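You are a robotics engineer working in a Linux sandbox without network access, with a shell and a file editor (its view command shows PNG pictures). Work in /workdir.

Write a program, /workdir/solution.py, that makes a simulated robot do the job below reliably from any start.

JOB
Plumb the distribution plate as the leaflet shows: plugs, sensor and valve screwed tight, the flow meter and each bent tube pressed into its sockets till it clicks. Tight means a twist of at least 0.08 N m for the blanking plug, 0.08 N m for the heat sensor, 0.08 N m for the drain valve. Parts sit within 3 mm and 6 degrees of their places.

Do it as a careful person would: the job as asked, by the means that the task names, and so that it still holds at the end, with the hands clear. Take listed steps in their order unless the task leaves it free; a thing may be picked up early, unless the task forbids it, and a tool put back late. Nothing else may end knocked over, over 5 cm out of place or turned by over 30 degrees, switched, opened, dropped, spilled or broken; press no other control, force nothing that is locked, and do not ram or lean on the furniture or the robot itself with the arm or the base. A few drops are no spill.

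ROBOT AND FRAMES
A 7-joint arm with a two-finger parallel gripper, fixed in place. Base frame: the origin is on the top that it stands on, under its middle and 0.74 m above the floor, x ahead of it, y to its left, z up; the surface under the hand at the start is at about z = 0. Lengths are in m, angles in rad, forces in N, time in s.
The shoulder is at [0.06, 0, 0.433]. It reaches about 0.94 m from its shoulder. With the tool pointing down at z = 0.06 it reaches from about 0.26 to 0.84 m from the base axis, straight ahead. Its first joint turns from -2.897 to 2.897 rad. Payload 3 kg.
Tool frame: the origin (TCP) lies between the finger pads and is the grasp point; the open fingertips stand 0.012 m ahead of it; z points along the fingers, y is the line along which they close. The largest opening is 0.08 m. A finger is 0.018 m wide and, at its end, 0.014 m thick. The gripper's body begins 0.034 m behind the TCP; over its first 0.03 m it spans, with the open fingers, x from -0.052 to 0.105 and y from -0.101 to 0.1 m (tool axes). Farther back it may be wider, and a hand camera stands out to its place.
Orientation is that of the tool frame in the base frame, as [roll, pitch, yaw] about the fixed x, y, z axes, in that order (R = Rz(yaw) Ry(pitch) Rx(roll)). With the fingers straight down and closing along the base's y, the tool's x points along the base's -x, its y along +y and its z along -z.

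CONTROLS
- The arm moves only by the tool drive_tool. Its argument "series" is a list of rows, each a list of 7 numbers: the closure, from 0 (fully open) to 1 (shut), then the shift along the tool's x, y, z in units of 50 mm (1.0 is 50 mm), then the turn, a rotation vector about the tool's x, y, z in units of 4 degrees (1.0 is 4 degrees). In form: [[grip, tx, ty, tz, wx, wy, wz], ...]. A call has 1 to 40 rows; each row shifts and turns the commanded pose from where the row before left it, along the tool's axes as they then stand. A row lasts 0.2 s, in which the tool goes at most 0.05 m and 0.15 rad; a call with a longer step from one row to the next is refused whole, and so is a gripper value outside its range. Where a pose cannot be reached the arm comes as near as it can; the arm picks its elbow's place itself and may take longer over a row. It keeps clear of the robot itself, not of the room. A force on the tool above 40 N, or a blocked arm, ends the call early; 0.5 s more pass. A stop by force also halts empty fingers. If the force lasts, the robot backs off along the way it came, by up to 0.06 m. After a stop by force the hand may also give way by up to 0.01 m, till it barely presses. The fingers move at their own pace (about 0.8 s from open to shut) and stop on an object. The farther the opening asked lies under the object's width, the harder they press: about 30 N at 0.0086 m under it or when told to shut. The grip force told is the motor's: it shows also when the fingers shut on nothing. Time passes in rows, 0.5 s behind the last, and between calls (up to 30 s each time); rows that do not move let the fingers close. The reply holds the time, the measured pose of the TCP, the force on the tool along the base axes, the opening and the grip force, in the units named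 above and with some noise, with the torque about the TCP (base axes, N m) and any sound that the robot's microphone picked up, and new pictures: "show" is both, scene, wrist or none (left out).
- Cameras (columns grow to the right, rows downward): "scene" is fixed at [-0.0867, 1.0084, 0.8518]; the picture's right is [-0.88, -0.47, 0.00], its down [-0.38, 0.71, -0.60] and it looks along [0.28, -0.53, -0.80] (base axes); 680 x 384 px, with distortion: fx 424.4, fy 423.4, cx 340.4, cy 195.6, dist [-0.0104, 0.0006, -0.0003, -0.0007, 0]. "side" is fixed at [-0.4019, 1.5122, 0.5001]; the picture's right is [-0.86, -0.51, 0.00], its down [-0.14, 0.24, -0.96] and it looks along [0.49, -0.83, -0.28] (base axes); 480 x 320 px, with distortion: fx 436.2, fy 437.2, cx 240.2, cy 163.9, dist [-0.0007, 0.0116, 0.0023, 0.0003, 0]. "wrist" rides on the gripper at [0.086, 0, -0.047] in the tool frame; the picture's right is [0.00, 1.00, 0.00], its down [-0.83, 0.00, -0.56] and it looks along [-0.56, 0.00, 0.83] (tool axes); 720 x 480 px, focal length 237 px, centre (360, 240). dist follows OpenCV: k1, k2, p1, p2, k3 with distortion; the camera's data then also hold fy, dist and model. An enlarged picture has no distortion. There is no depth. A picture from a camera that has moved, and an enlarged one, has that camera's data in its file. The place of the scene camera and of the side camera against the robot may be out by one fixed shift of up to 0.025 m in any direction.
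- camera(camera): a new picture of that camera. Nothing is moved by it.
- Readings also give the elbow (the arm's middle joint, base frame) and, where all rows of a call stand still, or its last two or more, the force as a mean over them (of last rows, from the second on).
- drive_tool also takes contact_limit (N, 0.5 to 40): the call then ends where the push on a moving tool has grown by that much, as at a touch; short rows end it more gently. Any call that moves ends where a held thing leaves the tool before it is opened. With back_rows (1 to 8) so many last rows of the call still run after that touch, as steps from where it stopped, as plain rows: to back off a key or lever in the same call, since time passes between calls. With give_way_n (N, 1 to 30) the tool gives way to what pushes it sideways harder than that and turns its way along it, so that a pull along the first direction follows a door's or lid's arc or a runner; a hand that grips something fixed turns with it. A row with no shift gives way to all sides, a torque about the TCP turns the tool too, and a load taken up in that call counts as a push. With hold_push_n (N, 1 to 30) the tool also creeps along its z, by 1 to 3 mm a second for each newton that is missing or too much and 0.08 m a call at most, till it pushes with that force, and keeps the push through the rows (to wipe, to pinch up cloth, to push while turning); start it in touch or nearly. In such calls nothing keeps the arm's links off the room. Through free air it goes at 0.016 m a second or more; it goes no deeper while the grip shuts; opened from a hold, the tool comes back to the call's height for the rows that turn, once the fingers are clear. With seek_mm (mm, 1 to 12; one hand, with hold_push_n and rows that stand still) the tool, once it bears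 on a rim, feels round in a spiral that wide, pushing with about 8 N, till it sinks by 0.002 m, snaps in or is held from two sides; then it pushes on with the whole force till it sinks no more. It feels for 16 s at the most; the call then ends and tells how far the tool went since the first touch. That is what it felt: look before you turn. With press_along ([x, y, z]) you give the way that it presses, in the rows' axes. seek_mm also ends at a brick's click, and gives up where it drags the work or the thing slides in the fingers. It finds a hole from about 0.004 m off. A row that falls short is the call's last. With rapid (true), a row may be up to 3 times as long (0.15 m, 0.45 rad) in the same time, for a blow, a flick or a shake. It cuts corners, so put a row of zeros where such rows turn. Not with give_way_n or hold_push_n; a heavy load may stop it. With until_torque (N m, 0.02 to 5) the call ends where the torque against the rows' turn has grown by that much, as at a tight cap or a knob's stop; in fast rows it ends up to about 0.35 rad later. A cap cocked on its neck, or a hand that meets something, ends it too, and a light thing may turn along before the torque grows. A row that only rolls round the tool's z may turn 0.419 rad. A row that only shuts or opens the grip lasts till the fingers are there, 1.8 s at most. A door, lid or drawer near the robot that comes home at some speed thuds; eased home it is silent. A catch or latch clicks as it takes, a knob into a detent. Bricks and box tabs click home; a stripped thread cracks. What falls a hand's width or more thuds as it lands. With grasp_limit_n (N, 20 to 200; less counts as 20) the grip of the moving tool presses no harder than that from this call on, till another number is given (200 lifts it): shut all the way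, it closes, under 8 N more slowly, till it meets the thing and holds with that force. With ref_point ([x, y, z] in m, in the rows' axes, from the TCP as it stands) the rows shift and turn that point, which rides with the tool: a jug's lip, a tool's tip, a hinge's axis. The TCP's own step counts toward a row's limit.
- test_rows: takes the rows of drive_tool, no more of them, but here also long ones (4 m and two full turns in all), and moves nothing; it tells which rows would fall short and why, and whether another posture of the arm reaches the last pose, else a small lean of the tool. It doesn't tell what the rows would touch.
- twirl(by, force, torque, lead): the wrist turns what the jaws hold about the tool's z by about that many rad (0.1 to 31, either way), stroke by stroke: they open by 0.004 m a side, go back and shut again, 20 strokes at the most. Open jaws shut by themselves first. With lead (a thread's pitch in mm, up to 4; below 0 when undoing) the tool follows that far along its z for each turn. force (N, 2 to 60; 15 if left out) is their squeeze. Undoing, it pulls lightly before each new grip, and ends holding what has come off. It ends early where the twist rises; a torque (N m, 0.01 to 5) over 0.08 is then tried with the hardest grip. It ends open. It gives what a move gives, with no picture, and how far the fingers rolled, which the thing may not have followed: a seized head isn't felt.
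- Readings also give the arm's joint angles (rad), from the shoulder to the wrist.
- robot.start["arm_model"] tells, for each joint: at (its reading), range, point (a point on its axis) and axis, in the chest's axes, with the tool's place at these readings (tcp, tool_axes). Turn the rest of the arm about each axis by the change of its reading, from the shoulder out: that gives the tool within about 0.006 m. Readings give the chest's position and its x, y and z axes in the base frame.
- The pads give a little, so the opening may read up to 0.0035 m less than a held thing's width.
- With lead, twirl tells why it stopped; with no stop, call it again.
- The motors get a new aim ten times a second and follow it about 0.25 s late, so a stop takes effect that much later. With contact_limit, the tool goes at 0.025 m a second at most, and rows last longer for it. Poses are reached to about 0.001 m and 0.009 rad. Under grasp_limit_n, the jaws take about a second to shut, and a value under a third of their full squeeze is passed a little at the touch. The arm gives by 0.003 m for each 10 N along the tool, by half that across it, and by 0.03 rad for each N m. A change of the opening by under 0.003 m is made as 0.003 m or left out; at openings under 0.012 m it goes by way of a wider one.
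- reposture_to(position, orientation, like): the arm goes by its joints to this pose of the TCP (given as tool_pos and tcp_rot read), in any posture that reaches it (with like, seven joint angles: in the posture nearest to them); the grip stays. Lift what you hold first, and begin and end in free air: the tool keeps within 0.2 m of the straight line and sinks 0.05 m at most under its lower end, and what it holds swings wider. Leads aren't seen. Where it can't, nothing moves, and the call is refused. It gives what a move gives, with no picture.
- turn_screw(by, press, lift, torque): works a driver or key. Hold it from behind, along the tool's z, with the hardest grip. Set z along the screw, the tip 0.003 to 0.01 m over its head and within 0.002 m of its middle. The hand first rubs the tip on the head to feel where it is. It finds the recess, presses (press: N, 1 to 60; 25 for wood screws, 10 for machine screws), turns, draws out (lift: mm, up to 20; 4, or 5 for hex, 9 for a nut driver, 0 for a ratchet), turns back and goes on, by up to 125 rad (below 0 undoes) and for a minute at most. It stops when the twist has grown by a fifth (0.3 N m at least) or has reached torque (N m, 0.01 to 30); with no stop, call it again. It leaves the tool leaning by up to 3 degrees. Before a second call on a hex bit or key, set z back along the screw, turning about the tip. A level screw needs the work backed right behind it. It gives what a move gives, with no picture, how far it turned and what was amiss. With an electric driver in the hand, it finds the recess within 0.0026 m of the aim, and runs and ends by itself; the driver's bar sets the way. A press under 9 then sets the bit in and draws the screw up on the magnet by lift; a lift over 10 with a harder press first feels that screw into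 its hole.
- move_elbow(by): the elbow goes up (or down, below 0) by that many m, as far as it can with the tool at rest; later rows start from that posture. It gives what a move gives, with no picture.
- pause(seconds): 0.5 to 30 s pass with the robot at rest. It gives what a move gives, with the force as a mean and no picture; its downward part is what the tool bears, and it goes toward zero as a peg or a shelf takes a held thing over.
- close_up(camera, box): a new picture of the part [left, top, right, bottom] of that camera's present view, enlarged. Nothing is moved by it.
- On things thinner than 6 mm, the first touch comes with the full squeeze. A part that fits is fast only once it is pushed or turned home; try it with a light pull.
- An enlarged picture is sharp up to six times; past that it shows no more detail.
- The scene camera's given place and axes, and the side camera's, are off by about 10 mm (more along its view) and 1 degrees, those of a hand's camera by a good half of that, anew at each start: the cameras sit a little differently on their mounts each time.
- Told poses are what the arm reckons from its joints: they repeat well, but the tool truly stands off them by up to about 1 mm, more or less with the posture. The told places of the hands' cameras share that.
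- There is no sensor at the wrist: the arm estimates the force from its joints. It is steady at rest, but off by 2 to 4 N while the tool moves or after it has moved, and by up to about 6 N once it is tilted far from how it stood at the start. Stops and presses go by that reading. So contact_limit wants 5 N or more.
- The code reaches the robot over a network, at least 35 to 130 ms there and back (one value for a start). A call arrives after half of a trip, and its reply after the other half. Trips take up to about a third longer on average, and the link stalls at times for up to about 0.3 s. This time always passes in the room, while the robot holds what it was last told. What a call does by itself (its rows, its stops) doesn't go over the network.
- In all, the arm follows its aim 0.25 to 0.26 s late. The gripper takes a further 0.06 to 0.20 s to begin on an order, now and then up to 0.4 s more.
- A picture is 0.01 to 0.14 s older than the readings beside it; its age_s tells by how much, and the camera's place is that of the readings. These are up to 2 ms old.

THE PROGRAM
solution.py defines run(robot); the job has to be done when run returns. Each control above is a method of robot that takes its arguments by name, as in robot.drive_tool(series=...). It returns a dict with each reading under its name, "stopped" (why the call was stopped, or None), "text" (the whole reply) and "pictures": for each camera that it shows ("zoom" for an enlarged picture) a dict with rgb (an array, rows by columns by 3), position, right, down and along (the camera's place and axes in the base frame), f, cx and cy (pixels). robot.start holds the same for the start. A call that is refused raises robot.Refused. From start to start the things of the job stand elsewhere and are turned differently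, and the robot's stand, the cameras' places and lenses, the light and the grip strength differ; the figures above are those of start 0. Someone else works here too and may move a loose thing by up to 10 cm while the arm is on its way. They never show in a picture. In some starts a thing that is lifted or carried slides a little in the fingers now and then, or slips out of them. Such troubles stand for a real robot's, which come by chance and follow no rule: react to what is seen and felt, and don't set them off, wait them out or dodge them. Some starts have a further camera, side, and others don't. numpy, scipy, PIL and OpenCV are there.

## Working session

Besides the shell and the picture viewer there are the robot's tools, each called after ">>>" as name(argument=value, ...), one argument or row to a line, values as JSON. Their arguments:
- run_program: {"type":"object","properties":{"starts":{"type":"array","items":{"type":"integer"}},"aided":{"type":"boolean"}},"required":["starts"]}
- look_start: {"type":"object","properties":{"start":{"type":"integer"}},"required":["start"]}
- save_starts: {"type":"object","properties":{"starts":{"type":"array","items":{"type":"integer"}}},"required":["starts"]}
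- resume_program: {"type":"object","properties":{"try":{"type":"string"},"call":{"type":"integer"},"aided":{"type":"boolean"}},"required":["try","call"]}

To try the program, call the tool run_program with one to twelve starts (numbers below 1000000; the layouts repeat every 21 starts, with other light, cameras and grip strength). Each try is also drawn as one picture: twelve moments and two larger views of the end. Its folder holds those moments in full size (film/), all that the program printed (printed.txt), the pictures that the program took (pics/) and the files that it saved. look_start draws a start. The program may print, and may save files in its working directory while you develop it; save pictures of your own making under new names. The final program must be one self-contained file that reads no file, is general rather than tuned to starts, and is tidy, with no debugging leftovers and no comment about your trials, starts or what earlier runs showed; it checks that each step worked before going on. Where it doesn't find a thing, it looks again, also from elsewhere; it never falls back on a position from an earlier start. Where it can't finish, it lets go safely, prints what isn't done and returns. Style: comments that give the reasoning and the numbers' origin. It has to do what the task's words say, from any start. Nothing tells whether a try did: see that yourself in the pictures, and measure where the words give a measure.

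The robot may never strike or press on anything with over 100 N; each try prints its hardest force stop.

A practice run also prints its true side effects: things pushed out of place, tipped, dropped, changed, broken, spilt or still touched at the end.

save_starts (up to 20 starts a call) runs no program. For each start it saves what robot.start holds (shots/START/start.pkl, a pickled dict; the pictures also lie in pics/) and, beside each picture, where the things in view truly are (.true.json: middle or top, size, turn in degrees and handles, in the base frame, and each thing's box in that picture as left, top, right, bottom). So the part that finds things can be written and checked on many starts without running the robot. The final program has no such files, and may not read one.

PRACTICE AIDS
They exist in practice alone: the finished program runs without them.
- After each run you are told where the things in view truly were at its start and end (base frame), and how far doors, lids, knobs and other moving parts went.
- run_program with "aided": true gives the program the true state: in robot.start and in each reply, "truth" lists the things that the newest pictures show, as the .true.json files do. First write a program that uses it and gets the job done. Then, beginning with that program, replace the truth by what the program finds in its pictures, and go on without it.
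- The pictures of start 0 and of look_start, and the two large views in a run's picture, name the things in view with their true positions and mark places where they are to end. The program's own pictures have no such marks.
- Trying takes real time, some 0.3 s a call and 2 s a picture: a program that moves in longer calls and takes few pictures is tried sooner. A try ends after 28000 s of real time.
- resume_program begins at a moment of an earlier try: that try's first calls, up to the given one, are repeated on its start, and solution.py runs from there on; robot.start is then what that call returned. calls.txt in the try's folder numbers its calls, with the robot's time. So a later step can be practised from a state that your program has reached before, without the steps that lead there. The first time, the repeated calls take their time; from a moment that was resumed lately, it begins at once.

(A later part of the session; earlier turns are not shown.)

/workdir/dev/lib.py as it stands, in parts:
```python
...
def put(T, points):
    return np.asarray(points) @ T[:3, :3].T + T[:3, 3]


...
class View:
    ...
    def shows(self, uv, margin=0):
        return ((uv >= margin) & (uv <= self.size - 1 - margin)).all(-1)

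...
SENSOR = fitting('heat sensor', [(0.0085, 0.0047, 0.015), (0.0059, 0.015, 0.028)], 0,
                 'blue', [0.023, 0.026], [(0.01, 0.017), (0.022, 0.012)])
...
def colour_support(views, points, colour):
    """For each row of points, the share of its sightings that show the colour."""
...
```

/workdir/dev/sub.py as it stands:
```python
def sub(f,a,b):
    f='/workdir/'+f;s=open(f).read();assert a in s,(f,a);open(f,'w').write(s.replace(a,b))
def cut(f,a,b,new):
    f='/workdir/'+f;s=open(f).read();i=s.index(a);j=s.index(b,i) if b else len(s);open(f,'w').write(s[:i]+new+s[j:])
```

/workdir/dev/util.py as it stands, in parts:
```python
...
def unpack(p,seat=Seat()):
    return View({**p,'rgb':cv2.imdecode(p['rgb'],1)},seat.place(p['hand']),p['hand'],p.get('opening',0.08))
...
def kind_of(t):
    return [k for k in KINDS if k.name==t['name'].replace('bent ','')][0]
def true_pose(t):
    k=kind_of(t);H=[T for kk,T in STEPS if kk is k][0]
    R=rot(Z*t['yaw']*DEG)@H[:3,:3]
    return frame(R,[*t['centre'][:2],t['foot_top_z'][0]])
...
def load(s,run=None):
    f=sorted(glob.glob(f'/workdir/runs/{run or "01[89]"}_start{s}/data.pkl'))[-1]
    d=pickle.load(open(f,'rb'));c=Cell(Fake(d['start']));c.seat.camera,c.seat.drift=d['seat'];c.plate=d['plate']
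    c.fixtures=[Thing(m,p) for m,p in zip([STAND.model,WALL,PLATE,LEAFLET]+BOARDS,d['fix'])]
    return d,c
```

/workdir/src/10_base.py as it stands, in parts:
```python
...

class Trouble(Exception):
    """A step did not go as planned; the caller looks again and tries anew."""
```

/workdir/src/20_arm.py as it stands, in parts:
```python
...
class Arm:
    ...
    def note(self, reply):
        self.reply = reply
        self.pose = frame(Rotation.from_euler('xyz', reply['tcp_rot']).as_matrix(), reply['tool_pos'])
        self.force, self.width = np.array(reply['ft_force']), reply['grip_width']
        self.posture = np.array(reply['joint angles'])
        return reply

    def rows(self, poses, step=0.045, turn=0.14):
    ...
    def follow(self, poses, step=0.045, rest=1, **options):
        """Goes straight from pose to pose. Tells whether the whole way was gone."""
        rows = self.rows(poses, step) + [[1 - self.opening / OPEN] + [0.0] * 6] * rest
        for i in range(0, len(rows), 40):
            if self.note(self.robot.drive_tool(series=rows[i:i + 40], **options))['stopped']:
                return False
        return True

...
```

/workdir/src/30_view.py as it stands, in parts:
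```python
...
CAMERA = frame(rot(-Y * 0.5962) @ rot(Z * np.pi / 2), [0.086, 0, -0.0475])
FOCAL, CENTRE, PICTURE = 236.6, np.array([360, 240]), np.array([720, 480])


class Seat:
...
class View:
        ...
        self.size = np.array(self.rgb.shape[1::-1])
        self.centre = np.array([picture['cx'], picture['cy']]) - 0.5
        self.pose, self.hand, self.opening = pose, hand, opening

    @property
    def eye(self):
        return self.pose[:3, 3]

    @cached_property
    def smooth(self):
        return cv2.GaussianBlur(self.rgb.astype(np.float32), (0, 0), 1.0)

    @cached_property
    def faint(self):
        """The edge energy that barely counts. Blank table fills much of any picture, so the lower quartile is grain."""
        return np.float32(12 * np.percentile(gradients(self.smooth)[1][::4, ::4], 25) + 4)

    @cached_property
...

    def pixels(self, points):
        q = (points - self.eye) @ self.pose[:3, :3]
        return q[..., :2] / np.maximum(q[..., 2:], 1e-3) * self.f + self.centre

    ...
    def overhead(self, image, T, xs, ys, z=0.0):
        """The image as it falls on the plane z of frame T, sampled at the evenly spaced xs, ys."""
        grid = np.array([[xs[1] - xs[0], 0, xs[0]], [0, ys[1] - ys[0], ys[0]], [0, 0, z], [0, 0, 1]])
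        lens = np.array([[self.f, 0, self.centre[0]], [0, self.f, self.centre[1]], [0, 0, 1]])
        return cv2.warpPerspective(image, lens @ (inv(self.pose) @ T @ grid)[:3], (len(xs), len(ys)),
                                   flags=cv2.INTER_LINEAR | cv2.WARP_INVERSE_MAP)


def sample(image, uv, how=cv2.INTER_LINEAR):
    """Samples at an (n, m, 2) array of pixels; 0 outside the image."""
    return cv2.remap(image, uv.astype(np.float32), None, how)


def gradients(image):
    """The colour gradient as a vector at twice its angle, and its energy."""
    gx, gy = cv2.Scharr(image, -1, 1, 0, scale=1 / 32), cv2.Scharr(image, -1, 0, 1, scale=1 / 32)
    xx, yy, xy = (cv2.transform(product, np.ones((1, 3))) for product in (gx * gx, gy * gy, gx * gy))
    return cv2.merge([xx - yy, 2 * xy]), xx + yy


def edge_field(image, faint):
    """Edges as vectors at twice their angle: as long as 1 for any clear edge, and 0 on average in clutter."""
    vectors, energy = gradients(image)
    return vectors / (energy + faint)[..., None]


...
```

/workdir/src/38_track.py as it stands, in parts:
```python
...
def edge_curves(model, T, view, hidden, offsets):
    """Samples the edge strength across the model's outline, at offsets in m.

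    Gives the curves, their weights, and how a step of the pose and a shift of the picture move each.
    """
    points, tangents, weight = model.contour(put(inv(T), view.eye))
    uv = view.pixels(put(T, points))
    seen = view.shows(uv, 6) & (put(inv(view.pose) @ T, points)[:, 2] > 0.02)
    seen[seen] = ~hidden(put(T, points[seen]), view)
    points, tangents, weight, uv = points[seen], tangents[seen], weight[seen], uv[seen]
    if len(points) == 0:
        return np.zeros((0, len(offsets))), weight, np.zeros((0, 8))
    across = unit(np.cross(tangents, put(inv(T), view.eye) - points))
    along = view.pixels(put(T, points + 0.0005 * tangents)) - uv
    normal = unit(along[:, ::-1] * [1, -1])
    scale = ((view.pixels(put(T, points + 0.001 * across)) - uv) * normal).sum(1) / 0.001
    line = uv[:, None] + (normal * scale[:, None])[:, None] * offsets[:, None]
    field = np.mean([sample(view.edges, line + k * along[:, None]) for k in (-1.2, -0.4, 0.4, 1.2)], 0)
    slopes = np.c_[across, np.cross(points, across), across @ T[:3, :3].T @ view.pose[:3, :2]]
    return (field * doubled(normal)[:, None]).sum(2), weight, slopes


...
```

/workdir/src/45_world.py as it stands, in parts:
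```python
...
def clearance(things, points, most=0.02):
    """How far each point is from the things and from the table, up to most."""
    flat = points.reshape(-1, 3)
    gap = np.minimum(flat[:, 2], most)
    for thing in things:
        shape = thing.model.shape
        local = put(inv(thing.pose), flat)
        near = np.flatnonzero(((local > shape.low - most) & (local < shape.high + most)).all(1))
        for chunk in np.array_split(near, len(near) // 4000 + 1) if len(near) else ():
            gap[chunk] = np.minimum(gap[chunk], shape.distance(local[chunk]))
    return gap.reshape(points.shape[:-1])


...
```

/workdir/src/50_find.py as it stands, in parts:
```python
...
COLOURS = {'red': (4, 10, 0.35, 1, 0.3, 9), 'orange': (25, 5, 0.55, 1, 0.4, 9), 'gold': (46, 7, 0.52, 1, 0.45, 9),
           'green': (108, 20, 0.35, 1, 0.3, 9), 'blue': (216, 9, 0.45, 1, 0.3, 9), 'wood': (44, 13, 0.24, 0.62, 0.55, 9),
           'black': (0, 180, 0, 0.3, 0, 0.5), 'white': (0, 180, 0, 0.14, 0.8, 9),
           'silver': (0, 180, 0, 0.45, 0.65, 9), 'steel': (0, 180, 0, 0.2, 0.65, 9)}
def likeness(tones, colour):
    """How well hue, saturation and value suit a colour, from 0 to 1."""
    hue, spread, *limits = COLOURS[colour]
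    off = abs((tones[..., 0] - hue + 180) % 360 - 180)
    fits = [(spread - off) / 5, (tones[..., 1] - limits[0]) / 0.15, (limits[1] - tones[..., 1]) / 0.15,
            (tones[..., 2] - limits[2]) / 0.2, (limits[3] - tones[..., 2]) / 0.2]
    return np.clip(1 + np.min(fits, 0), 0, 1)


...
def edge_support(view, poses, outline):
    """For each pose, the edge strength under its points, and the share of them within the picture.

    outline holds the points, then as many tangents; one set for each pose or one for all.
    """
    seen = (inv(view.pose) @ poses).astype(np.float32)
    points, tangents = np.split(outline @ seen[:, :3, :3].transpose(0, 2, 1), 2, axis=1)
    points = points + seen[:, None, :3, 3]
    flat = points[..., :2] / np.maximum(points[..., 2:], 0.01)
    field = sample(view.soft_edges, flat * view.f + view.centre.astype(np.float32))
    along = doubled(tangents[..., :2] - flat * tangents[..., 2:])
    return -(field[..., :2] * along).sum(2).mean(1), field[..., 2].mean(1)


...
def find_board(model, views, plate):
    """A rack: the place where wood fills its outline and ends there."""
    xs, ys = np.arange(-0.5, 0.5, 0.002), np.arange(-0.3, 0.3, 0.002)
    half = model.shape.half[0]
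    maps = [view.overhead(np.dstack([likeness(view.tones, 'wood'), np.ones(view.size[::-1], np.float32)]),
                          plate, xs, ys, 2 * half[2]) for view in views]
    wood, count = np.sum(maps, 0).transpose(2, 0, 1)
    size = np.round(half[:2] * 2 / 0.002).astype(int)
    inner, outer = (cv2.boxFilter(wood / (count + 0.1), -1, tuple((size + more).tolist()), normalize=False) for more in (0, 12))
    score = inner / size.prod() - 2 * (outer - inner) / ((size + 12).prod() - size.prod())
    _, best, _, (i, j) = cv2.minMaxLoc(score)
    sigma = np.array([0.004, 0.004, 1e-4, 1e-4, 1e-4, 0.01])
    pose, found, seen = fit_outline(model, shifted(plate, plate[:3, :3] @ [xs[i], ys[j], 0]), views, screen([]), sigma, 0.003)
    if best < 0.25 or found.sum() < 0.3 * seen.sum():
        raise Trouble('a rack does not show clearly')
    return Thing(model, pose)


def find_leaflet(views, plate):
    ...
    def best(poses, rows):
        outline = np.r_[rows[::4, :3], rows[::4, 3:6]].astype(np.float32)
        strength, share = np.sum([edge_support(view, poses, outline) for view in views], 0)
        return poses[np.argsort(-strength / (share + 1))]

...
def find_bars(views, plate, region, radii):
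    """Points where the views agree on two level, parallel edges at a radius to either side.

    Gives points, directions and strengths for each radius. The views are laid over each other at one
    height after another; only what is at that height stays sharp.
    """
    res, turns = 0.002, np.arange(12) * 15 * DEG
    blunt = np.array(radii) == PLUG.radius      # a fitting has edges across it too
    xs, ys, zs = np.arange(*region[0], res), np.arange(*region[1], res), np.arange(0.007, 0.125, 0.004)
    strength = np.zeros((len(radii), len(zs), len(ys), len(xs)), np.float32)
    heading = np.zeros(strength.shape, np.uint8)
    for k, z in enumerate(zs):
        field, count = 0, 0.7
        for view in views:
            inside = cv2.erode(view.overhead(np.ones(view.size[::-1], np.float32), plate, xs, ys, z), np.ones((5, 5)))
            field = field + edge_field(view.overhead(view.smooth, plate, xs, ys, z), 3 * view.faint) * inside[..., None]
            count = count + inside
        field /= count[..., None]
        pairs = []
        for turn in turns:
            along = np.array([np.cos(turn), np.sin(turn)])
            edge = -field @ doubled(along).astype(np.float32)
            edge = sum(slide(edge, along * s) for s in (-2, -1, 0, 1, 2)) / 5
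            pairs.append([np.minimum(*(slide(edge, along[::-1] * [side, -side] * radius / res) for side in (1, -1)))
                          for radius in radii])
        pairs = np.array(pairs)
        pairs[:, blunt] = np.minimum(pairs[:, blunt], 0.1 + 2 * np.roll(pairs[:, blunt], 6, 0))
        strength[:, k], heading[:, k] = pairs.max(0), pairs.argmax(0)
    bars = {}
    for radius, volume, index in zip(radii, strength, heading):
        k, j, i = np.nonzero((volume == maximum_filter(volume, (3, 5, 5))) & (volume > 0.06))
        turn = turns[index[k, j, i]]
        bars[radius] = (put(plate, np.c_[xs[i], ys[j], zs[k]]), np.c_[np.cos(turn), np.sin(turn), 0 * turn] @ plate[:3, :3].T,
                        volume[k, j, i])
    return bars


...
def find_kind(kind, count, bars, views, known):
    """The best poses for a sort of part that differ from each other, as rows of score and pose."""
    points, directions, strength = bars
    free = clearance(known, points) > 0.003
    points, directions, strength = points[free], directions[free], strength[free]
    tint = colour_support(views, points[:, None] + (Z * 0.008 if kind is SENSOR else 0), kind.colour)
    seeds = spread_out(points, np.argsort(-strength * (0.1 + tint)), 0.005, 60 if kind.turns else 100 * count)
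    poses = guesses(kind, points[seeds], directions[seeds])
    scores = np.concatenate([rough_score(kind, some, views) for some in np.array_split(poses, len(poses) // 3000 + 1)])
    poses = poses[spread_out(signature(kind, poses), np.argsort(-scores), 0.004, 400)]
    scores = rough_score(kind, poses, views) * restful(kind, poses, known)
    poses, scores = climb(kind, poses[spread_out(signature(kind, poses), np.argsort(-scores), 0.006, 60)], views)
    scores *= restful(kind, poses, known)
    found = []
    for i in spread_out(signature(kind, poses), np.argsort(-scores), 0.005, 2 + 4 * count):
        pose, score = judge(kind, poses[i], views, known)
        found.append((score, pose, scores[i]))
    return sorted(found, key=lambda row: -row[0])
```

>>> run_program(
  starts=[29,32,33,34,35,36,37,38,39,40,41],
  aided=true,
)

```text
start 29: the program ran to its end; ended at 167 s after 115 calls; force stops 0; side effects: none; picture: runs/019_start29/film.png
truly, at the start (base frame, m): blanking plug middle [0.323, 0.077, 0.01], turned -158.0 degrees; blanking plug middle [0.392, 0.015, 0.008], turned 172.0 degrees; blanking plug middle [0.363, -0.257, 0.008], turned 29.0 degrees; heat sensor middle [0.248, -0.204, 0.014], turned 100.0 degrees; drain valve middle [0.246, 0.127, 0.019], turned -173.0 degrees; flow meter middle [0.455, -0.189, 0.021], turned -144.0 degrees; red bent tube middle [0.52, -0.058, 0.025], turned 63.0 degrees; white bent tube middle [0.383, 0.201, 0.026], turned -23.0 degrees; blue bent tube middle [0.665, 0.269, 0.029], turned -135.0 degrees; gold bent tube middle [0.694, 0.308, 0.041], turned -72.0 degrees; green bent tube middle [0.733, 0.337, 0.04], turned -63.0 degrees; orange bent tube middle [0.311, -0.136, 0.051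], turned -135.0 degrees; silver bent tube middle [0.767, 0.369, 0.052], turned -11.0 degrees
truly, at the end (base frame, m): blanking plug middle [0.323, 0.077, 0.01], turned -158.0 degrees; drain valve middle [0.246, 0.127, 0.019], turned -173.0 degrees; flow meter middle [0.455, -0.189, 0.021], turned -144.0 degrees; red bent tube middle [0.52, -0.058, 0.025], turned 63.0 degrees; white bent tube middle [0.383, 0.201, 0.026], turned -23.0 degrees; blue bent tube middle [0.665, 0.269, 0.029], turned -135.0 degrees; gold bent tube middle [0.694, 0.308, 0.041], turned -72.0 degrees; green bent tube middle [0.733, 0.337, 0.04], turned -63.0 degrees; orange bent tube middle [0.311, -0.136, 0.051], turned -135.0 degrees; silver bent tube middle [0.767, 0.369, 0.052], turned -11.0 degrees; thumb nut middle [0.871, 0.475, 0.012], turned 45.0 degrees; mounting spring middle [0.843, 0.503, 0.013], turned -135.0 degrees; block barb middle [0.813, 0.537, 0.02], turned 45.0 degrees; thumb nut middle [0.901, 0.505, 0.012], turned 45.0 degrees; mounting spring middle [0.873, 0.533, 0.013], turned -135.0 degrees; block barb middle [0.847, 0.571, 0.02], turned 45.0 degrees
survey 16 167.8142910003662 36.6
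13 348.3443179130554 166.7

start 32: the program ran to its end; ended at 178 s after 122 calls; force stops 0; side effects: none; picture: runs/019_start32/film.png
truly, at the start (base frame, m): blanking plug middle [0.268, 0.008, 0.008], turned -85.0 degrees; blanking plug middle [0.32, 0.017, 0.008], turned -66.0 degrees; blanking plug middle [0.447, -0.106, 0.008], turned 106.0 degrees; heat sensor middle [0.152, -0.221, 0.014], turned 3.0 degrees; drain valve middle [0.378, -0.053, 0.023], turned -54.0 degrees; flow meter middle [0.48, -0.052, 0.021], turned -22.0 degrees; red bent tube middle [0.246, 0.165, 0.025], turned -153.0 degrees; white bent tube middle [0.324, 0.241, 0.026], turned 103.0 degrees; blue bent tube middle [0.595, 0.072, 0.025], turned 145.0 degrees; gold bent tube middle [0.623, 0.308, 0.041], turned -72.0 degrees; green bent tube middle [0.663, 0.336, 0.04], turned -63.0 degrees; orange bent tube middle [0.277, -0.256, 0.024], turned 100.0 degrees; silver bent tube middle [0.697, 0.369, 0.052], turned -11.0 degrees; leaflet middle [0.658, -0.088, 0.133], turned -134.0 degrees
truly, at the end (base frame, m): blanking plug middle [0.268, 0.008, 0.008], turned -85.0 degrees; blanking plug middle [0.32, 0.017, 0.008], turned -66.0 degrees; blanking plug middle [0.447, -0.106, 0.008], turned 106.0 degrees; heat sensor middle [0.152, -0.221, 0.014], turned 3.0 degrees; drain valve middle [0.378, -0.053, 0.023], turned -54.0 degrees; flow meter middle [0.48, -0.052, 0.021], turned -22.0 degrees; red bent tube middle [0.246, 0.165, 0.025], turned -153.0 degrees; white bent tube middle [0.324, 0.241, 0.026], turned 103.0 degrees; blue bent tube middle [0.595, 0.072, 0.025], turned 145.0 degrees; gold bent tube middle [0.623, 0.308, 0.041],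 turned -72.0 degrees; green bent tube middle [0.663, 0.336, 0.04], turned -63.0 degrees; orange bent tube middle [0.277, -0.256, 0.024], turned 100.0 degrees; silver bent tube middle [0.697, 0.369, 0.052], turned -11.0 degrees; thumb nut middle [0.801, 0.475, 0.012], turned 45.0 degrees; mounting spring middle [0.772, 0.503, 0.013], turned -135.0 degrees; block barb middle [0.743, 0.537, 0.02], turned 45.0 degrees
survey 16 90.26061582565308 40.1
13 367.606871843338 178.2

start 33: the program ran to its end; ended at 172 s after 120 calls; force stops 0; side effects: none; picture: runs/019_start33/film.png
truly, at the start (base frame, m): blanking plug middle [0.358, 0.224, 0.008], turned 163.0 degrees; blanking plug middle [0.405, -0.229, 0.008], turned 13.0 degrees; blanking plug middle [0.487, -0.086, 0.008], turned 15.0 degrees; heat sensor middle [0.484, -0.26, 0.014], turned -147.0 degrees; drain valve middle [0.264, -0.248, 0.019], turned -169.0 degrees; flow meter middle [0.421, -0.088, 0.022], turned 135.0 degrees; red bent tube middle [0.62, 0.058, 0.025], turned 44.0 degrees; white bent tube middle [0.25, 0.158, 0.026], turned 32.0 degrees; blue bent tube middle [0.535, -0.087, 0.025], turned -46.0 degrees; gold bent tube middle [0.505, 0.297, 0.04], turned -67.0 degrees; green bent tube middle [0.698, 0.301, 0.04], turned -63.0 degrees; orange bent tube middle [0.276, -0.171, 0.051], turned -135.0 degrees; silver bent tube middle [0.732, 0.334, 0.052], turned -11.0 degrees; leaflet middle [0.714, -0.086, 0.133], turned -136.0 degrees
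truly, at the end (base frame, m): blanking plug middle [0.358, 0.224, 0.008], turned 163.0 degrees; blanking plug middle [0.405, -0.229, 0.008], turned 13.0 degrees; blanking plug middle [0.487, -0.086, 0.008], turned 15.0 degrees; heat sensor middle [0.484, -0.26, 0.014], turned -147.0 degrees; drain valve middle [0.264, -0.248, 0.019], turned -169.0 degrees; flow meter middle [0.421, -0.088, 0.022], turned 135.0 degrees; red bent tube middle [0.62, 0.058, 0.025], turned 44.0 degrees; white bent tube middle [0.25, 0.158, 0.026], turned 32.0 degrees; blue bent tube middle [0.535, -0.087, 0.025], turned -46.0 degrees; gold bent tube middle [0.505, 0.297, 0.04], turned -67.0 degrees; green bent tube middle [0.698, 0.301, 0.04], turned -63.0 degrees; orange bent tube middle [0.276, -0.171, 0.051], turned -135.0 degrees; silver bent tube middle [0.732, 0.334, 0.052], turned -11.0 degrees; thumb nut middle [0.836, 0.44, 0.012], turned 45.0 degrees; mounting spring middle [0.808, 0.468, 0.013], turned -135.0 degrees; block barb middle [0.778, 0.502, 0.02], turned 45.0 degrees
survey 16 96.51344466209412 37.1
13 365.1353659629822 172.2

start 34: the program did not end by itself; ended at 85 s after 58 calls; force stops 0; side effects: none; picture: runs/019_start34/film.png
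truly, at the start (base frame, m): blanking plug middle [0.401, -0.071, 0.008], turned -151.0 degrees; blanking plug middle [0.308, -0.093, 0.008], turned -101.0 degrees; blanking plug middle [0.464, -0.128, 0.008], turned 100.0 degrees; heat sensor middle [0.144, -0.463, 0.014], turned -21.0 degrees; drain valve middle [0.285, -0.318, 0.019], turned -6.0 degrees; flow meter middle [0.225, -0.385, 0.025], turned 180.0 degrees; red bent tube middle [0.289, -0.227, 0.028], turned -91.0 degrees; white bent tube middle [0.2, -0.3, 0.03], turned -135.0 degrees; blue bent tube middle [0.66, -0.28, 0.029], turned 180.0 degrees; gold bent tube middle [0.709, -0.272, 0.041], turned -117.0 degrees; green bent tube middle [0.516, -0.406, 0.036], turned 178.0 degrees; orange bent tube middle [0.124, -0.316, 0.051], turned -180.0 degrees; silver bent tube middle [0.804, -0.281, 0.052], turned -56.0 degrees
truly, at the end (base frame, m): blanking plug middle [0.401, -0.071, 0.008], turned -151.0 degrees; blanking plug middle [0.308, -0.093, 0.008], turned -101.0 degrees; blanking plug middle [0.464, -0.128, 0.008], turned 100.0 degrees; heat sensor middle [0.144, -0.463, 0.014], turned -21.0 degrees; drain valve middle [0.285, -0.318, 0.019], turned -6.0 degrees; flow meter middle [0.225, -0.385, 0.025], turned 180.0 degrees; red bent tube middle [0.289, -0.227, 0.028], turned -91.0 degrees; white bent tube middle [0.2, -0.3, 0.03], turned -135.0 degrees; blue bent tube middle [0.66, -0.28, 0.029], turned 180.0 degrees; gold bent tube middle [0.709, -0.272, 0.041], turned -117.0 degrees; green bent tube middle [0.516, -0.406, 0.036], turned 178.0 degrees; orange bent tube middle [0.124, -0.316, 0.051], turned -180.0 degrees; silver bent tube middle [0.804, -0.281, 0.052], turned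 -56.0 degrees; leaflet middle [0.514, -0.558, 0.133], turned 180.0 degrees
survey 16 84.54699850082397 35.1

start 35: the program ran to its end; ended at 160 s after 117 calls; force stops 0; side effects: none; picture: runs/019_start35/film.png
truly, at the start (base frame, m): blanking plug middle [0.41, -0.111, 0.008], turned 150.0 degrees; blanking plug middle [0.039, -0.432, 0.008], turned 3.0 degrees; blanking plug middle [0.261, -0.135, 0.008], turned 31.0 degrees; heat sensor middle [0.13, -0.19, 0.02], turned 0.0 degrees; drain valve middle [0.126, -0.508, 0.019], turned 21.0 degrees; flow meter middle [0.133, -0.461, 0.014], turned -47.0 degrees; red bent tube middle [0.431, -0.038, 0.025], turned -166.0 degrees; white bent tube middle [0.482, -0.414, 0.026], turned -19.0 degrees; blue bent tube middle [0.594, -0.402, 0.025], turned -47.0 degrees; gold bent tube middle [0.709, -0.272, 0.041], turned -117.0 degrees; green bent tube middle [0.757, -0.281, 0.04], turned -108.0 degrees; orange bent tube middle [0.124, -0.316, 0.051], turned -180.0 degrees; silver bent tube middle [0.804, -0.281, 0.052], turned -56.0 degrees; leaflet middle [0.459, -0.584, 0.133], turned -180.0 degrees
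truly, at the end (base frame, m): blanking plug middle [0.41, -0.111, 0.008], turned 150.0 degrees; blanking plug middle [0.039, -0.432, 0.008], turned 3.0 degrees; blanking plug middle [0.261, -0.135, 0.008], turned 31.0 degrees; heat sensor middle [0.13, -0.19, 0.02], turned 0.0 degrees; drain valve middle [0.126, -0.508, 0.019], turned 21.0 degrees; flow meter middle [0.133, -0.461, 0.014], turned -47.0 degrees; red bent tube middle [0.431, -0.038, 0.025], turned -166.0 degrees; white bent tube middle [0.482, -0.414, 0.026], turned -19.0 degrees; blue bent tube middle [0.594, -0.402, 0.025], turned -47.0 degrees; gold bent tube middle [0.709, -0.272, 0.041], turned -117.0 degrees; green bent tube middle [0.757, -0.281, 0.04], turned -108.0 degrees; orange bent tube middle [0.124, -0.316, 0.051], turned -180.0 degrees; silver bent tube middle [0.804, -0.281, 0.052], turned -56.0 degrees; thumb nut middle [0.952, -0.28, 0.012], turned 0.0 degrees; mounting spring middle [0.952, -0.24, 0.013], turned -180.0 degrees; block barb middle [0.955, -0.195, 0.02], turned 0.0 degrees
survey 16 92.4275553226471 36.8
13 343.09356713294983 160.3

start 36: the program ran to its end; ended at 166 s after 116 calls; force stops 0; side effects: none; picture: runs/019_start36/film.png
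truly, at the start (base frame, m): blanking plug middle [0.28, -0.199, 0.01], turned 114.0 degrees; blanking plug middle [0.181, -0.526, 0.008], turned 135.0 degrees; blanking plug middle [0.026, -0.25, 0.008], turned 152.0 degrees; heat sensor middle [0.13, -0.19, 0.02], turned 0.0 degrees; drain valve middle [0.278, -0.234, 0.01], turned -145.0 degrees; flow meter middle [0.121, -0.437, 0.022], turned -102.0 degrees; red bent tube middle [0.332, -0.085, 0.025], turned 105.0 degrees; white bent tube middle [0.488, -0.401, 0.026], turned 147.0 degrees; blue bent tube middle [0.66, -0.28, 0.029], turned 180.0 degrees; gold bent tube middle [0.423, -0.114, 0.037], turned 117.0 degrees; green bent tube middle [0.757, -0.281, 0.04], turned -108.0 degrees; orange bent tube middle [0.124, -0.316, 0.051], turned -180.0 degrees; silver bent tube middle [0.804, -0.281, 0.052], turned -56.0 degrees; leaflet middle [0.483, -0.569, 0.133], turned -179.0 degrees
truly, at the end (base frame, m): blanking plug middle [0.28, -0.199, 0.01], turned 114.0 degrees; blanking plug middle [0.181, -0.526, 0.008], turned 135.0 degrees; blanking plug middle [0.026, -0.25, 0.008], turned 152.0 degrees; heat sensor middle [0.13, -0.19, 0.02], turned 0.0 degrees; drain valve middle [0.278, -0.234, 0.01], turned -145.0 degrees; flow meter middle [0.121, -0.437, 0.022], turned -102.0 degrees; red bent tube middle [0.332, -0.085, 0.025], turned 105.0 degrees; white bent tube middle [0.488, -0.401, 0.026], turned 147.0 degrees; blue bent tube middle [0.66, -0.28, 0.029], turned 180.0 degrees; gold bent tube middle [0.423, -0.114, 0.037], turned 117.0 degrees; green bent tube middle [0.757, -0.281, 0.04], turned -108.0 degrees; orange bent tube middle [0.124, -0.316, 0.051], turned -180.0 degrees; silver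 bent tube middle [0.804, -0.281, 0.052], turned -56.0 degrees; thumb nut middle [0.952, -0.28, 0.012], turned 0.0 degrees; mounting spring middle [0.952, -0.24, 0.013], turned -180.0 degrees; block barb middle [0.955, -0.195, 0.02], turned 0.0 degrees
survey 16 167.59317827224731 37.4
13 341.29187989234924 165.4

start 37: the program ran to its end; ended at 162 s after 120 calls; force stops 0; side effects: none; picture: runs/019_start37/film.png
truly, at the start (base frame, m): blanking plug middle [0.118, -0.54, 0.008], turned -102.0 degrees; blanking plug middle [0.223, -0.132, 0.008], turned 101.0 degrees; blanking plug middle [0.142, -0.417, 0.008], turned 74.0 degrees; heat sensor middle [0.445, -0.093, 0.014], turned -37.0 degrees; drain valve middle [0.09, -0.19, 0.024], turned 0.0 degrees; flow meter middle [0.511, -0.439, 0.021], turned -172.0 degrees; red bent tube middle [0.428, -0.429, 0.025], turned 100.0 degrees; white bent tube middle [0.2, -0.3, 0.03], turned -135.0 degrees; blue bent tube middle [0.66, -0.28, 0.029], turned 180.0 degrees; gold bent tube middle [0.709, -0.272, 0.041], turned -117.0 degrees; green bent tube middle [0.757, -0.281, 0.04], turned -108.0 degrees; orange bent tube middle [0.124, -0.316, 0.051], turned -180.0 degrees; silver bent tube middle [0.804, -0.281, 0.052], turned -56.0 degrees
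truly, at the end (base frame, m): blanking plug middle [0.118, -0.54, 0.008], turned -102.0 degrees; blanking plug middle [0.223, -0.132, 0.008], turned 101.0 degrees; blanking plug middle [0.142, -0.417, 0.008], turned 74.0 degrees; heat sensor middle [0.445, -0.093, 0.014], turned -37.0 degrees; drain valve middle [0.09, -0.19, 0.024], turned 0.0 degrees; flow meter middle [0.511, -0.439, 0.021], turned -172.0 degrees; red bent tube middle [0.428, -0.429, 0.025], turned 100.0 degrees; white bent tube middle [0.2, -0.3, 0.03], turned -135.0 degrees; blue bent tube middle [0.66, -0.28, 0.029], turned 180.0 degrees; gold bent tube middle [0.709, -0.272, 0.041], turned -117.0 degrees; green bent tube middle [0.757, -0.281, 0.04], turned -108.0 degrees; orange bent tube middle [0.124, -0.316, 0.051], turned -180.0 degrees; silver bent tube middle [0.804, -0.281, 0.052], turned -56.0 degrees; thumb nut middle [0.952, -0.28, 0.012], turned 0.0 degrees; mounting spring middle [0.952, -0.24, 0.013], turned -180.0 degrees; block barb middle [0.955, -0.195, 0.02], turned 0.0 degrees
survey 16 170.39089965820312 36.8
13 342.85417222976685 162.2

start 38: the program ran to its end; ended at 156 s after 120 calls; force stops 0; side effects: none; picture: runs/019_start38/film.png
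truly, at the start (base frame, m): blanking plug middle [0.031, -0.223, 0.008], turned -83.0 degrees; blanking plug middle [0.208, -0.445, 0.008], turned -153.0 degrees; blanking plug middle [0.276, -0.113, 0.008], turned -89.0 degrees; heat sensor middle [0.439, -0.111, 0.014], turned -99.0 degrees; drain valve middle [0.311, -0.055, 0.019], turned 16.0 degrees; flow meter middle [0.292, -0.426, 0.014], turned 40.0 degrees; red bent tube middle [0.25, -0.31, 0.029], turned -90.0 degrees; white bent tube middle [0.413, -0.416, 0.026], turned -62.0 degrees; blue bent tube middle [0.66, -0.28, 0.029], turned 180.0 degrees; gold bent tube middle [0.709, -0.272, 0.041], turned -117.0 degrees; green bent tube middle [0.757, -0.281, 0.04], turned -108.0 degrees; orange bent tube middle [0.124, -0.316, 0.051], turned -180.0 degrees; silver bent tube middle [0.804, -0.281, 0.052], turned -56.0 degrees; leaflet middle [0.455, -0.574, 0.133], turned 180.0 degrees
truly, at the end (base frame, m): blanking plug middle [0.031, -0.223, 0.008], turned -83.0 degrees; blanking plug middle [0.208, -0.445, 0.008], turned -153.0 degrees; blanking plug middle [0.276, -0.113, 0.008], turned -89.0 degrees; heat sensor middle [0.439, -0.111, 0.014], turned -99.0 degrees; drain valve middle [0.311, -0.055, 0.019], turned 16.0 degrees; flow meter middle [0.292, -0.426, 0.014], turned 40.0 degrees; red bent tube middle [0.25, -0.31, 0.029], turned -90.0 degrees; white bent tube middle [0.413, -0.416, 0.026], turned -62.0 degrees; blue bent tube middle [0.66, -0.28, 0.029], turned 180.0 degrees; gold bent tube middle [0.709, -0.272, 0.041], turned -117.0 degrees; green bent tube middle [0.757, -0.281, 0.04], turned -108.0 degrees; orange bent tube middle [0.124, -0.316, 0.051], turned -180.0 degrees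; silver bent tube middle [0.804, -0.281, 0.052], turned -56.0 degrees; thumb nut middle [0.952, -0.28, 0.012], turned 0.0 degrees; mounting spring middle [0.952, -0.24, 0.013], turned -180.0 degrees; block barb middle [0.955, -0.195, 0.02], turned 0.0 degrees
survey 16 82.5690507888794 36.0
13 348.82926082611084 155.7

start 39: the program ran to its end; ended at 170 s after 115 calls; force stops 0; side effects: none; picture: runs/019_start39/film.png
truly, at the start (base frame, m): blanking plug middle [0.109, 0.327, 0.008], turned 91.0 degrees; blanking plug middle [0.277, 0.027, 0.008], turned -138.0 degrees; blanking plug middle [0.15, 0.25, 0.008], turned -20.0 degrees; heat sensor middle [0.486, 0.09, 0.014], turned -32.0 degrees; drain valve middle [0.226, 0.194, 0.019], turned -11.0 degrees; flow meter middle [0.447, 0.196, 0.021], turned -27.0 degrees; red bent tube middle [0.403, 0.402, 0.025], turned -135.0 degrees; white bent tube middle [0.3, 0.2, 0.03], turned -45.0 degrees; blue bent tube middle [0.141, 0.605, 0.028], turned 108.0 degrees; gold bent tube middle [0.272, 0.709, 0.041], turned -27.0 degrees; green bent tube middle [0.28, 0.757, 0.04], turned -18.0 degrees; orange bent tube middle [0.316, 0.124, 0.051], turned -90.0 degrees; silver bent tube middle [0.281, 0.804, 0.052], turned 34.0 degrees
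truly, at the end (base frame, m): blanking plug middle [0.109, 0.327, 0.008], turned 91.0 degrees; blanking plug middle [0.277, 0.027, 0.008], turned -138.0 degrees; blanking plug middle [0.15, 0.25, 0.008], turned -20.0 degrees; heat sensor middle [0.486, 0.09, 0.014], turned -32.0 degrees; drain valve middle [0.226, 0.194, 0.019], turned -11.0 degrees; flow meter middle [0.447, 0.196, 0.021], turned -27.0 degrees; red bent tube middle [0.403, 0.402, 0.025], turned -135.0 degrees; white bent tube middle [0.3, 0.2, 0.03], turned -45.0 degrees; blue bent tube middle [0.141, 0.605, 0.028], turned 108.0 degrees; gold bent tube middle [0.272, 0.709, 0.041], turned -27.0 degrees; green bent tube middle [0.28, 0.757, 0.04], turned -18.0 degrees; orange bent tube middle [0.316, 0.124, 0.051], turned -90.0 degrees; silver bent tube middle [0.281, 0.804, 0.052], turned 34.0 degrees; thumb nut middle [0.28, 0.952, 0.012], turned 90.0 degrees; mounting spring middle [0.24, 0.952, 0.013], turned -90.0 degrees; block barb middle [0.195, 0.955, 0.02], turned 90.0 degrees
survey 16 92.31500220298767 37.7
13 355.8272771835327 170.1

start 40: the program ran to its end; ended at 171 s after 118 calls; force stops 0; side effects: none; picture: runs/019_start40/film.png
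truly, at the start (base frame, m): blanking plug middle [0.41, 0.456, 0.008], turned 160.0 degrees; blanking plug middle [0.295, 0.284, 0.008], turned -104.0 degrees; blanking plug middle [0.19, 0.17, 0.013], turned 90.0 degrees; heat sensor middle [0.457, 0.19, 0.014], turned -173.0 degrees; drain valve middle [0.41, 0.283, 0.019], turned -156.0 degrees; flow meter middle [0.149, 0.365, 0.021], turned 83.0 degrees; red bent tube middle [0.053, 0.38, 0.025], turned 10.0 degrees; white bent tube middle [0.3, 0.2, 0.03], turned -45.0 degrees; blue bent tube middle [0.28, 0.66, 0.029], turned -90.0 degrees; gold bent tube middle [0.189, 0.593, 0.037], turned -173.0 degrees; green bent tube middle [0.281, 0.757, 0.04], turned -18.0 degrees; orange bent tube middle [0.316, 0.124, 0.051], turned -90.0 degrees; silver bent tube middle [0.281, 0.804, 0.052], turned 34.0 degrees
truly, at the end (base frame, m): blanking plug middle [0.19, 0.17, 0.013], turned 90.0 degrees; heat sensor middle [0.457, 0.19, 0.014], turned -173.0 degrees; drain valve middle [0.41, 0.283, 0.019], turned -156.0 degrees; flow meter middle [0.149, 0.365, 0.021], turned 83.0 degrees; red bent tube middle [0.053, 0.38, 0.025], turned 10.0 degrees; white bent tube middle [0.3, 0.2, 0.03], turned -45.0 degrees; blue bent tube middle [0.28, 0.66, 0.029], turned -90.0 degrees; gold bent tube middle [0.189, 0.593, 0.037], turned -173.0 degrees; green bent tube middle [0.281, 0.757, 0.04], turned -18.0 degrees; orange bent tube middle [0.316, 0.124, 0.051], turned -90.0 degrees; silver bent tube middle [0.281, 0.804, 0.052], turned 34.0 degrees; thumb nut middle [0.28, 0.952, 0.012], turned 90.0 degrees; mounting spring middle [0.24, 0.952, 0.013], turned -90.0 degrees; block barb middle [0.195, 0.955, 0.02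], turned 90.0 degrees; thumb nut middle [0.28, 0.994, 0.012], turned 90.0 degrees; mounting spring middle [0.24, 0.994, 0.013], turned -90.0 degrees
survey 16 88.20532417297363 36.5
13 371.15911769866943 170.8

start 41: the program ran to its end; ended at 181 s after 120 calls; force stops 0; side effects: none; picture: runs/019_start41/film.png
truly, at the start (base frame, m): blanking plug middle [0.338, 0.239, 0.008], turned 9.0 degrees; blanking plug middle [0.25, 0.19, 0.008], turned 178.0 degrees; blanking plug middle [0.371, 0.031, 0.008], turned 66.0 degrees; heat sensor middle [0.278, -0.249, 0.014], turned -103.0 degrees; drain valve middle [0.478, -0.234, 0.019], turned 113.0 degrees; flow meter middle [0.633, 0.026, 0.021], turned 88.0 degrees; red bent tube middle [0.517, -0.208, 0.025], turned -50.0 degrees; white bent tube middle [0.354, -0.071, 0.03], turned -90.0 degrees; blue bent tube middle [0.665, 0.269, 0.029], turned -135.0 degrees; gold bent tube middle [0.694, 0.308, 0.041], turned -72.0 degrees; green bent tube middle [0.734, 0.336, 0.04], turned -63.0 degrees; orange bent tube middle [0.311, -0.136, 0.051], turned -135.0 degrees; silver bent tube middle [0.767, 0.369, 0.052], turned -11.0 degrees
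truly, at the end (base frame, m): blanking plug middle [0.338, 0.239, 0.008], turned 9.0 degrees; blanking plug middle [0.25, 0.19, 0.008], turned 178.0 degrees; heat sensor middle [0.278, -0.249, 0.014], turned -103.0 degrees; drain valve middle [0.478, -0.234, 0.019], turned 113.0 degrees; flow meter middle [0.633, 0.026, 0.021], turned 88.0 degrees; red bent tube middle [0.517, -0.208, 0.025], turned -50.0 degrees; white bent tube middle [0.354, -0.071, 0.03], turned -90.0 degrees; blue bent tube middle [0.665, 0.269, 0.029], turned -135.0 degrees; gold bent tube middle [0.694, 0.308, 0.041], turned -72.0 degrees; green bent tube middle [0.734, 0.336, 0.04], turned -63.0 degrees; orange bent tube middle [0.311, -0.136, 0.051], turned -135.0 degrees; silver bent tube middle [0.767, 0.369, 0.052], turned -11.0 degrees; thumb nut middle [0.871, 0.475, 0.012], turned 45.0 degrees; mounting spring middle [0.843, 0.503, 0.013], turned -135.0 degrees; block barb middle [0.813, 0.537, 0.02], turned 45.0 degrees; thumb nut middle [0.901, 0.505, 0.012], turned 45.0 degrees
survey 16 90.0265679359436 36.9
13 363.8402979373932 181.0
```

```bash
cd /workdir/dev; python3 - <<'EOF'
from sub import *
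cut('src/30_view.py','''    @cached_property
    def smooth(self):''','    def pixels(self','''    # What is derived from the picture is kept in bytes, since dozens of views are held at a time.

    @cached_property
    def smooth(self):
        return cv2.GaussianBlur(self.rgb, (0, 0), 1.0)

    @cached_property
    def faint(self):
        """The edge energy that barely counts. Blank table fills much of any picture, so its lower quartile is grain."""
        return np.float32(12 * np.percentile(gradients(self.smooth)[1][::4, ::4], 25) + 4)

    @cached_property
    def edges(self):
        """The edge field about a level of 128, and that level as a third channel, which is 0 outside the picture."""
        return cv2.convertScaleAbs(cv2.merge([edge_field(self.smooth, self.faint), np.zeros(self.size[::-1], np.float32)]),
                                   alpha=127, beta=128)

    @cached_property
    def soft_edges(self):
        """The edges blurred by 1.2 mm on the table."""
        return cv2.GaussianBlur(self.edges, (0, 0), 0.0012 * self.f / self.eye[2])

    @cached_property
    def tones(self):
        """Hue in degrees, saturation and value, in steps of TONE, after the table is made a grey of value 1."""
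        few = self.smooth[::6, ::6].reshape(-1, 3).astype(np.float32)
        pale = few[np.ptp(few, axis=1) <= np.maximum(0.22 * few.max(1), np.percentile(np.ptp(few, axis=1), 10))]
        grey = np.median(pale[pale.sum(1) >= np.median(pale.sum(1))], 0)
        return cv2.convertScaleAbs(cv2.cvtColor(self.smooth / (grey + np.float32(1)), cv2.COLOR_RGB2HSV) / TONE)

''')
sub('src/30_view.py','''np.array([720, 480])
''','''np.array([720, 480])
TONE = np.float32([1.5, 0.004, 0.01])
''')
sub('src/30_view.py','''def gradients(image):
    """The colour gradient as a vector at twice its angle, and its energy."""
    gx, gy = cv2.Scharr(image, -1, 1, 0, scale=1 / 32), cv2.Scharr(image, -1, 0, 1, scale=1 / 32)''','''def sample_edges(edges, uv):
    """The edge field at the pixels, and 1 for those within the picture."""
    values = sample(edges, uv) * np.float32(1 / 128)
    return values[..., :2] - values[..., 2:], values[..., 2]


def gradients(image):
    """The colour gradient as a vector at twice its angle, and its energy."""
    gx, gy = cv2.Scharr(image, cv2.CV_32F, 1, 0, scale=1 / 32), cv2.Scharr(image, cv2.CV_32F, 0, 1, scale=1 / 32)''')
sub('src/38_track.py','sample(view.edges, line + k * along[:, None])','sample_edges(view.edges, line + k * along[:, None])[0]')
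sub('src/50_find.py','''    field = sample(view.soft_edges, flat * view.f + view.centre.astype(np.float32))''','''    field, inside = sample_edges(view.soft_edges, flat * view.f + view.centre.astype(np.float32))''')
sub('src/50_find.py','''-(field[..., :2] * along).sum(2).mean(1), field[..., 2].mean(1)''','''-(field * along).sum(2).mean(1), inside.mean(1)''')
sub('src/50_find.py','''    hue, spread, *limits = COLOURS[colour]
''','''    tones, (hue, spread, *limits) = tones * TONE, COLOURS[colour]
''')
sub('src/50_find.py','''    maps = [view.overhead(np.dstack([likeness(view.tones, 'wood'), np.ones(view.size[::-1], np.float32)]),
                          plate, xs, ys, 2 * half[2]) for view in views]
    wood, count = np.sum(maps, 0).transpose(2, 0, 1)''','''    wood, count = sum(view.overhead(np.dstack([likeness(view.tones, 'wood'), np.ones(view.size[::-1], np.float32)]),
                                    plate, xs, ys, 2 * half[2]) for view in views).transpose(2, 0, 1)''')
sub('src/50_find.py','''        strength, share = np.sum([edge_support(view, poses, outline) for view in views], 0)
''','''        strength, share = np.concatenate([np.sum([edge_support(view, some, outline) for view in views], 0)
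                                          for some in batches(poses, 500)], 1)
''')
sub('src/50_find.py','''np.array_split(poses, len(poses) // 3000 + 1)''','batches(poses, 2000)')
sub('src/45_world.py','''np.array_split(near, len(near) // 4000 + 1) if len(near) else ()''','batches(near, 4000)')
sub('src/10_base.py','''class Trouble(''','''def batches(rows, size):
    return [rows[i:i + size] for i in range(0, len(rows), size)]


class Trouble(''')
sub('src/20_arm.py','''        for i in range(0, len(rows), 40):
            if self.note(self.robot.drive_tool(series=rows[i:i + 40], **options))['stopped']:
                return False
        return True''','''        return not any(self.note(self.robot.drive_tool(series=some, **options))['stopped'] for some in batches(rows, 40))''')
sub('src/50_find.py','''    strength = np.zeros((len(radii), len(zs), len(ys), len(xs)), np.float32)
    heading = np.zeros(strength.shape, np.uint8)''','''    strength, heading = np.zeros((2, len(radii), len(zs), len(ys), len(xs)), np.uint8)''')
sub('src/50_find.py','''strength[:, k], heading[:, k] = pairs.max(0), pairs.argmax(0)''','''strength[:, k], heading[:, k] = np.clip(pairs.max(0) * 255, 0, 255), pairs.argmax(0)''')
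sub('src/50_find.py','(volume > 0.06)','(volume > 15)')
sub('src/50_find.py','volume[k, j, i])','volume[k, j, i] / 255)')
EOF
cd ..; ./build.sh; cd dev; python3 m1.py
```

```text
base 95 ['RssAnon:\t   45424 kB'] 0.0
load 121 ['RssAnon:\t   54872 kB'] 0.0
views 121 ['RssAnon:\t   71132 kB'] 0.1
leaflet 202 ['RssAnon:\t  133836 kB'] 3.9
boards 216 ['RssAnon:\t  150588 kB'] 5.0
bars 294 ['RssAnon:\t  148016 kB'] 8.9
blanking plug 294 ['RssAnon:\t  156652 kB'] 10.0
blue tube 294 ['RssAnon:\t  180904 kB'] 12.6
gold tube 294 ['RssAnon:\t  204136 kB'] 15.9
```

```bash
cd /workdir/dev; cat >> util.py <<'EOF'
STARTS=[s for s in range(21,42) if glob.glob(f'/workdir/runs/01[89]_start{s}/data.pkl')]
EOF
cat > c2.py <<'EOF'
from util import *
from collections import defaultdict
S=defaultdict(list);L=defaultdict(list)
for s in STARTS:
    d,c=load(s);V=[unpack(p,c.seat) for p in d['pics']]
    for t,ps in d['close']:
        if t['tilt']>3: continue
        k=kind_of(t);T=true_pose(t);W=[unpack(p,c.seat) for p in ps]
        if k.turns: T[:3,3]+=np.r_[(t['centre']-put(T,k.middle))[:2],0]
        P=put(T,k.marks)+(Z*.008*(k is SENSOR)*0)
        for v in V+W:
            uv=v.pixels(P);uv=uv[v.shows(uv)]
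            if len(uv): S[k.colour].append(np.c_[sample(v.tones,uv[None],0)[0]*TONE,sample(v.smooth,uv[None],0)[0].max(1)])
        L[k.colour].append((round(colour_support(V,P[None],k.colour)[0],2),round(colour_support(W,P[None],k.colour)[0],2),s))
for col,r in S.items():
    r=np.concatenate(r);r[:,0]=(r[:,0]+30)%360-30
    print(col,COLOURS[col])
    for nm,m in (('dim',r[:,3]<240),('hot',r[:,3]>=240)):
        if m.sum()>20: print('   ',nm,m.sum(),*[np.percentile(r[m,i],[3,10,50,90,97]) for i in range(3)])
    print('    worst survey',[(float(a),s) for a,b,s in sorted(L[col])[:4]],'close',[(float(b),s) for a,b,s in sorted(L[col],key=lambda x:x[1])[:4]])
EOF
python3 c2.py
```

```text
steel (0, 180, 0, 0.2, 0.65, 9)
    dim 1144 [ -9.   18.   40.5 231.  286.5] [0.   0.01 0.03 0.07 0.18] [0.63 0.75 1.05 1.31 1.42]
    hot 55 [-11.49  26.1  208.5  251.4  286.17] [0.01 0.01 0.02 0.13 0.43] [0.98 1.04 1.21 1.38 1.4 ]
    worst survey [(0.67, 39), (0.74, 21), (0.77, 30), (0.77, 36)] close [(0.62, 29), (0.66, 29), (0.74, 23), (0.79, 37)]
blue (216, 9, 0.45, 1, 0.3, 9)
    dim 2514 [210.  213.  219.  223.5 226.5] [0.34 0.44 0.66 0.77 0.81] [0.37 0.57 1.06 1.32 1.45]
    worst survey [(0.65, 29), (0.84, 33), (0.85, 23), (0.86, 40)] close [(0.76, 37), (0.76, 38), (0.77, 26), (0.79, 24)]
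gold (46, 7, 0.52, 1, 0.45, 9)
    dim 2759 [34.5 36.  43.5 48.  49.5] [0.29 0.48 0.69 0.87 0.9 ] [0.5  0.67 0.93 1.39 1.54]
    hot 253 [ 45.   46.5  51.   82.8 228. ] [0.04 0.07 0.26 0.48 0.56] [1.11 1.24 1.44 1.68 1.74]
    worst survey [(0.36, 33), (0.54, 35), (0.54, 28), (0.55, 24)] close [(0.62, 30), (0.62, 33), (0.62, 35), (0.62, 41)]
red (4, 10, 0.35, 1, 0.3, 9)
    dim 1291 [ 1.5  3.   4.5  6.  10.5] [0.41 0.55 0.74 0.84 0.87] [0.38 0.48 0.81 1.13 1.25]
    hot 37 [-7.26 -3.    4.5   6.    8.88] [0.1  0.17 0.38 0.71 0.78] [0.96 0.99 1.15 1.34 1.37]
    worst survey [(0.88, 41), (0.9, 26), (0.9, 31), (0.92, 33)] close [(0.89, 27), (0.9, 22), (0.91, 38), (0.92, 30)]
white (0, 180, 0, 0.14, 0.8, 9)
    dim 1728 [  3.   25.5  40.5 246.  298.5] [0.   0.01 0.05 0.24 0.37] [0.53 0.64 1.02 1.36 1.47]
    hot 142 [-10.16  18.15 225.75 263.7  286.97] [0.   0.01 0.03 0.06 0.08] [1.   1.06 1.36 1.5  1.63]
    worst survey [(0.64, 33), (0.68, 37), (0.7, 30), (0.71, 26)] close [(0.73, 27), (0.73, 37), (0.74, 22), (0.74, 40)]
green (108, 20, 0.35, 1, 0.3, 9)
    dim 2439 [ 81.   90.  108.  112.5 114. ] [0.28 0.37 0.65 0.79 0.82] [0.35 0.42 0.89 1.09 1.18]
    worst survey [(0.81, 27), (0.83, 29), (0.84, 24), (0.84, 22)] close [(0.84, 21), (0.84, 37), (0.84, 39), (0.85, 29)]
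orange (25, 5, 0.55, 1, 0.4, 9)
    dim 2721 [18.  22.5 36.  40.5 99.6] [0.01 0.07 0.44 0.85 0.91] [0.55 0.68 0.92 1.14 1.25]
    hot 114 [ 25.5   30.    39.    49.5  222.22] [0.01 0.07 0.3  0.51 0.79] [0.96 0.97 1.   1.14 1.24]
    worst survey [(0.29, 35), (0.3, 33), (0.31, 27), (0.31, 28)] close [(0.18, 23), (0.18, 29), (0.2, 41), (0.21, 30)]
silver (0, 180, 0, 0.45, 0.65, 9)
    dim 1127 [ -9.   21.   43.5 265.5 306. ] [0.01 0.01 0.04 0.08 0.1 ] [0.9  0.98 1.21 1.52 1.62]
    hot 234 [ 35.62 205.5  231.   268.5  318.04] [0.01 0.02 0.05 0.11 0.16] [1.25 1.33 1.5  1.67 1.76]
    worst survey [(0.94, 21), (0.94, 23), (0.94, 24), (0.94, 25)] close [(0.94, 21), (0.94, 22), (0.94, 23), (0.94, 24)]
black (0, 180, 0, 0.3, 0, 0.5)
    dim 497 [  4.32  23.4   39.    66.3  226.44] [0.02 0.03 0.09 0.17 0.28] [0.16 0.2  0.33 0.49 0.74]
    worst survey [(0.76, 39), (0.82, 22), (0.85, 36), (0.89, 29)] close [(0.66, 24), (0.75, 37), (0.81, 22), (0.86, 26)]
```

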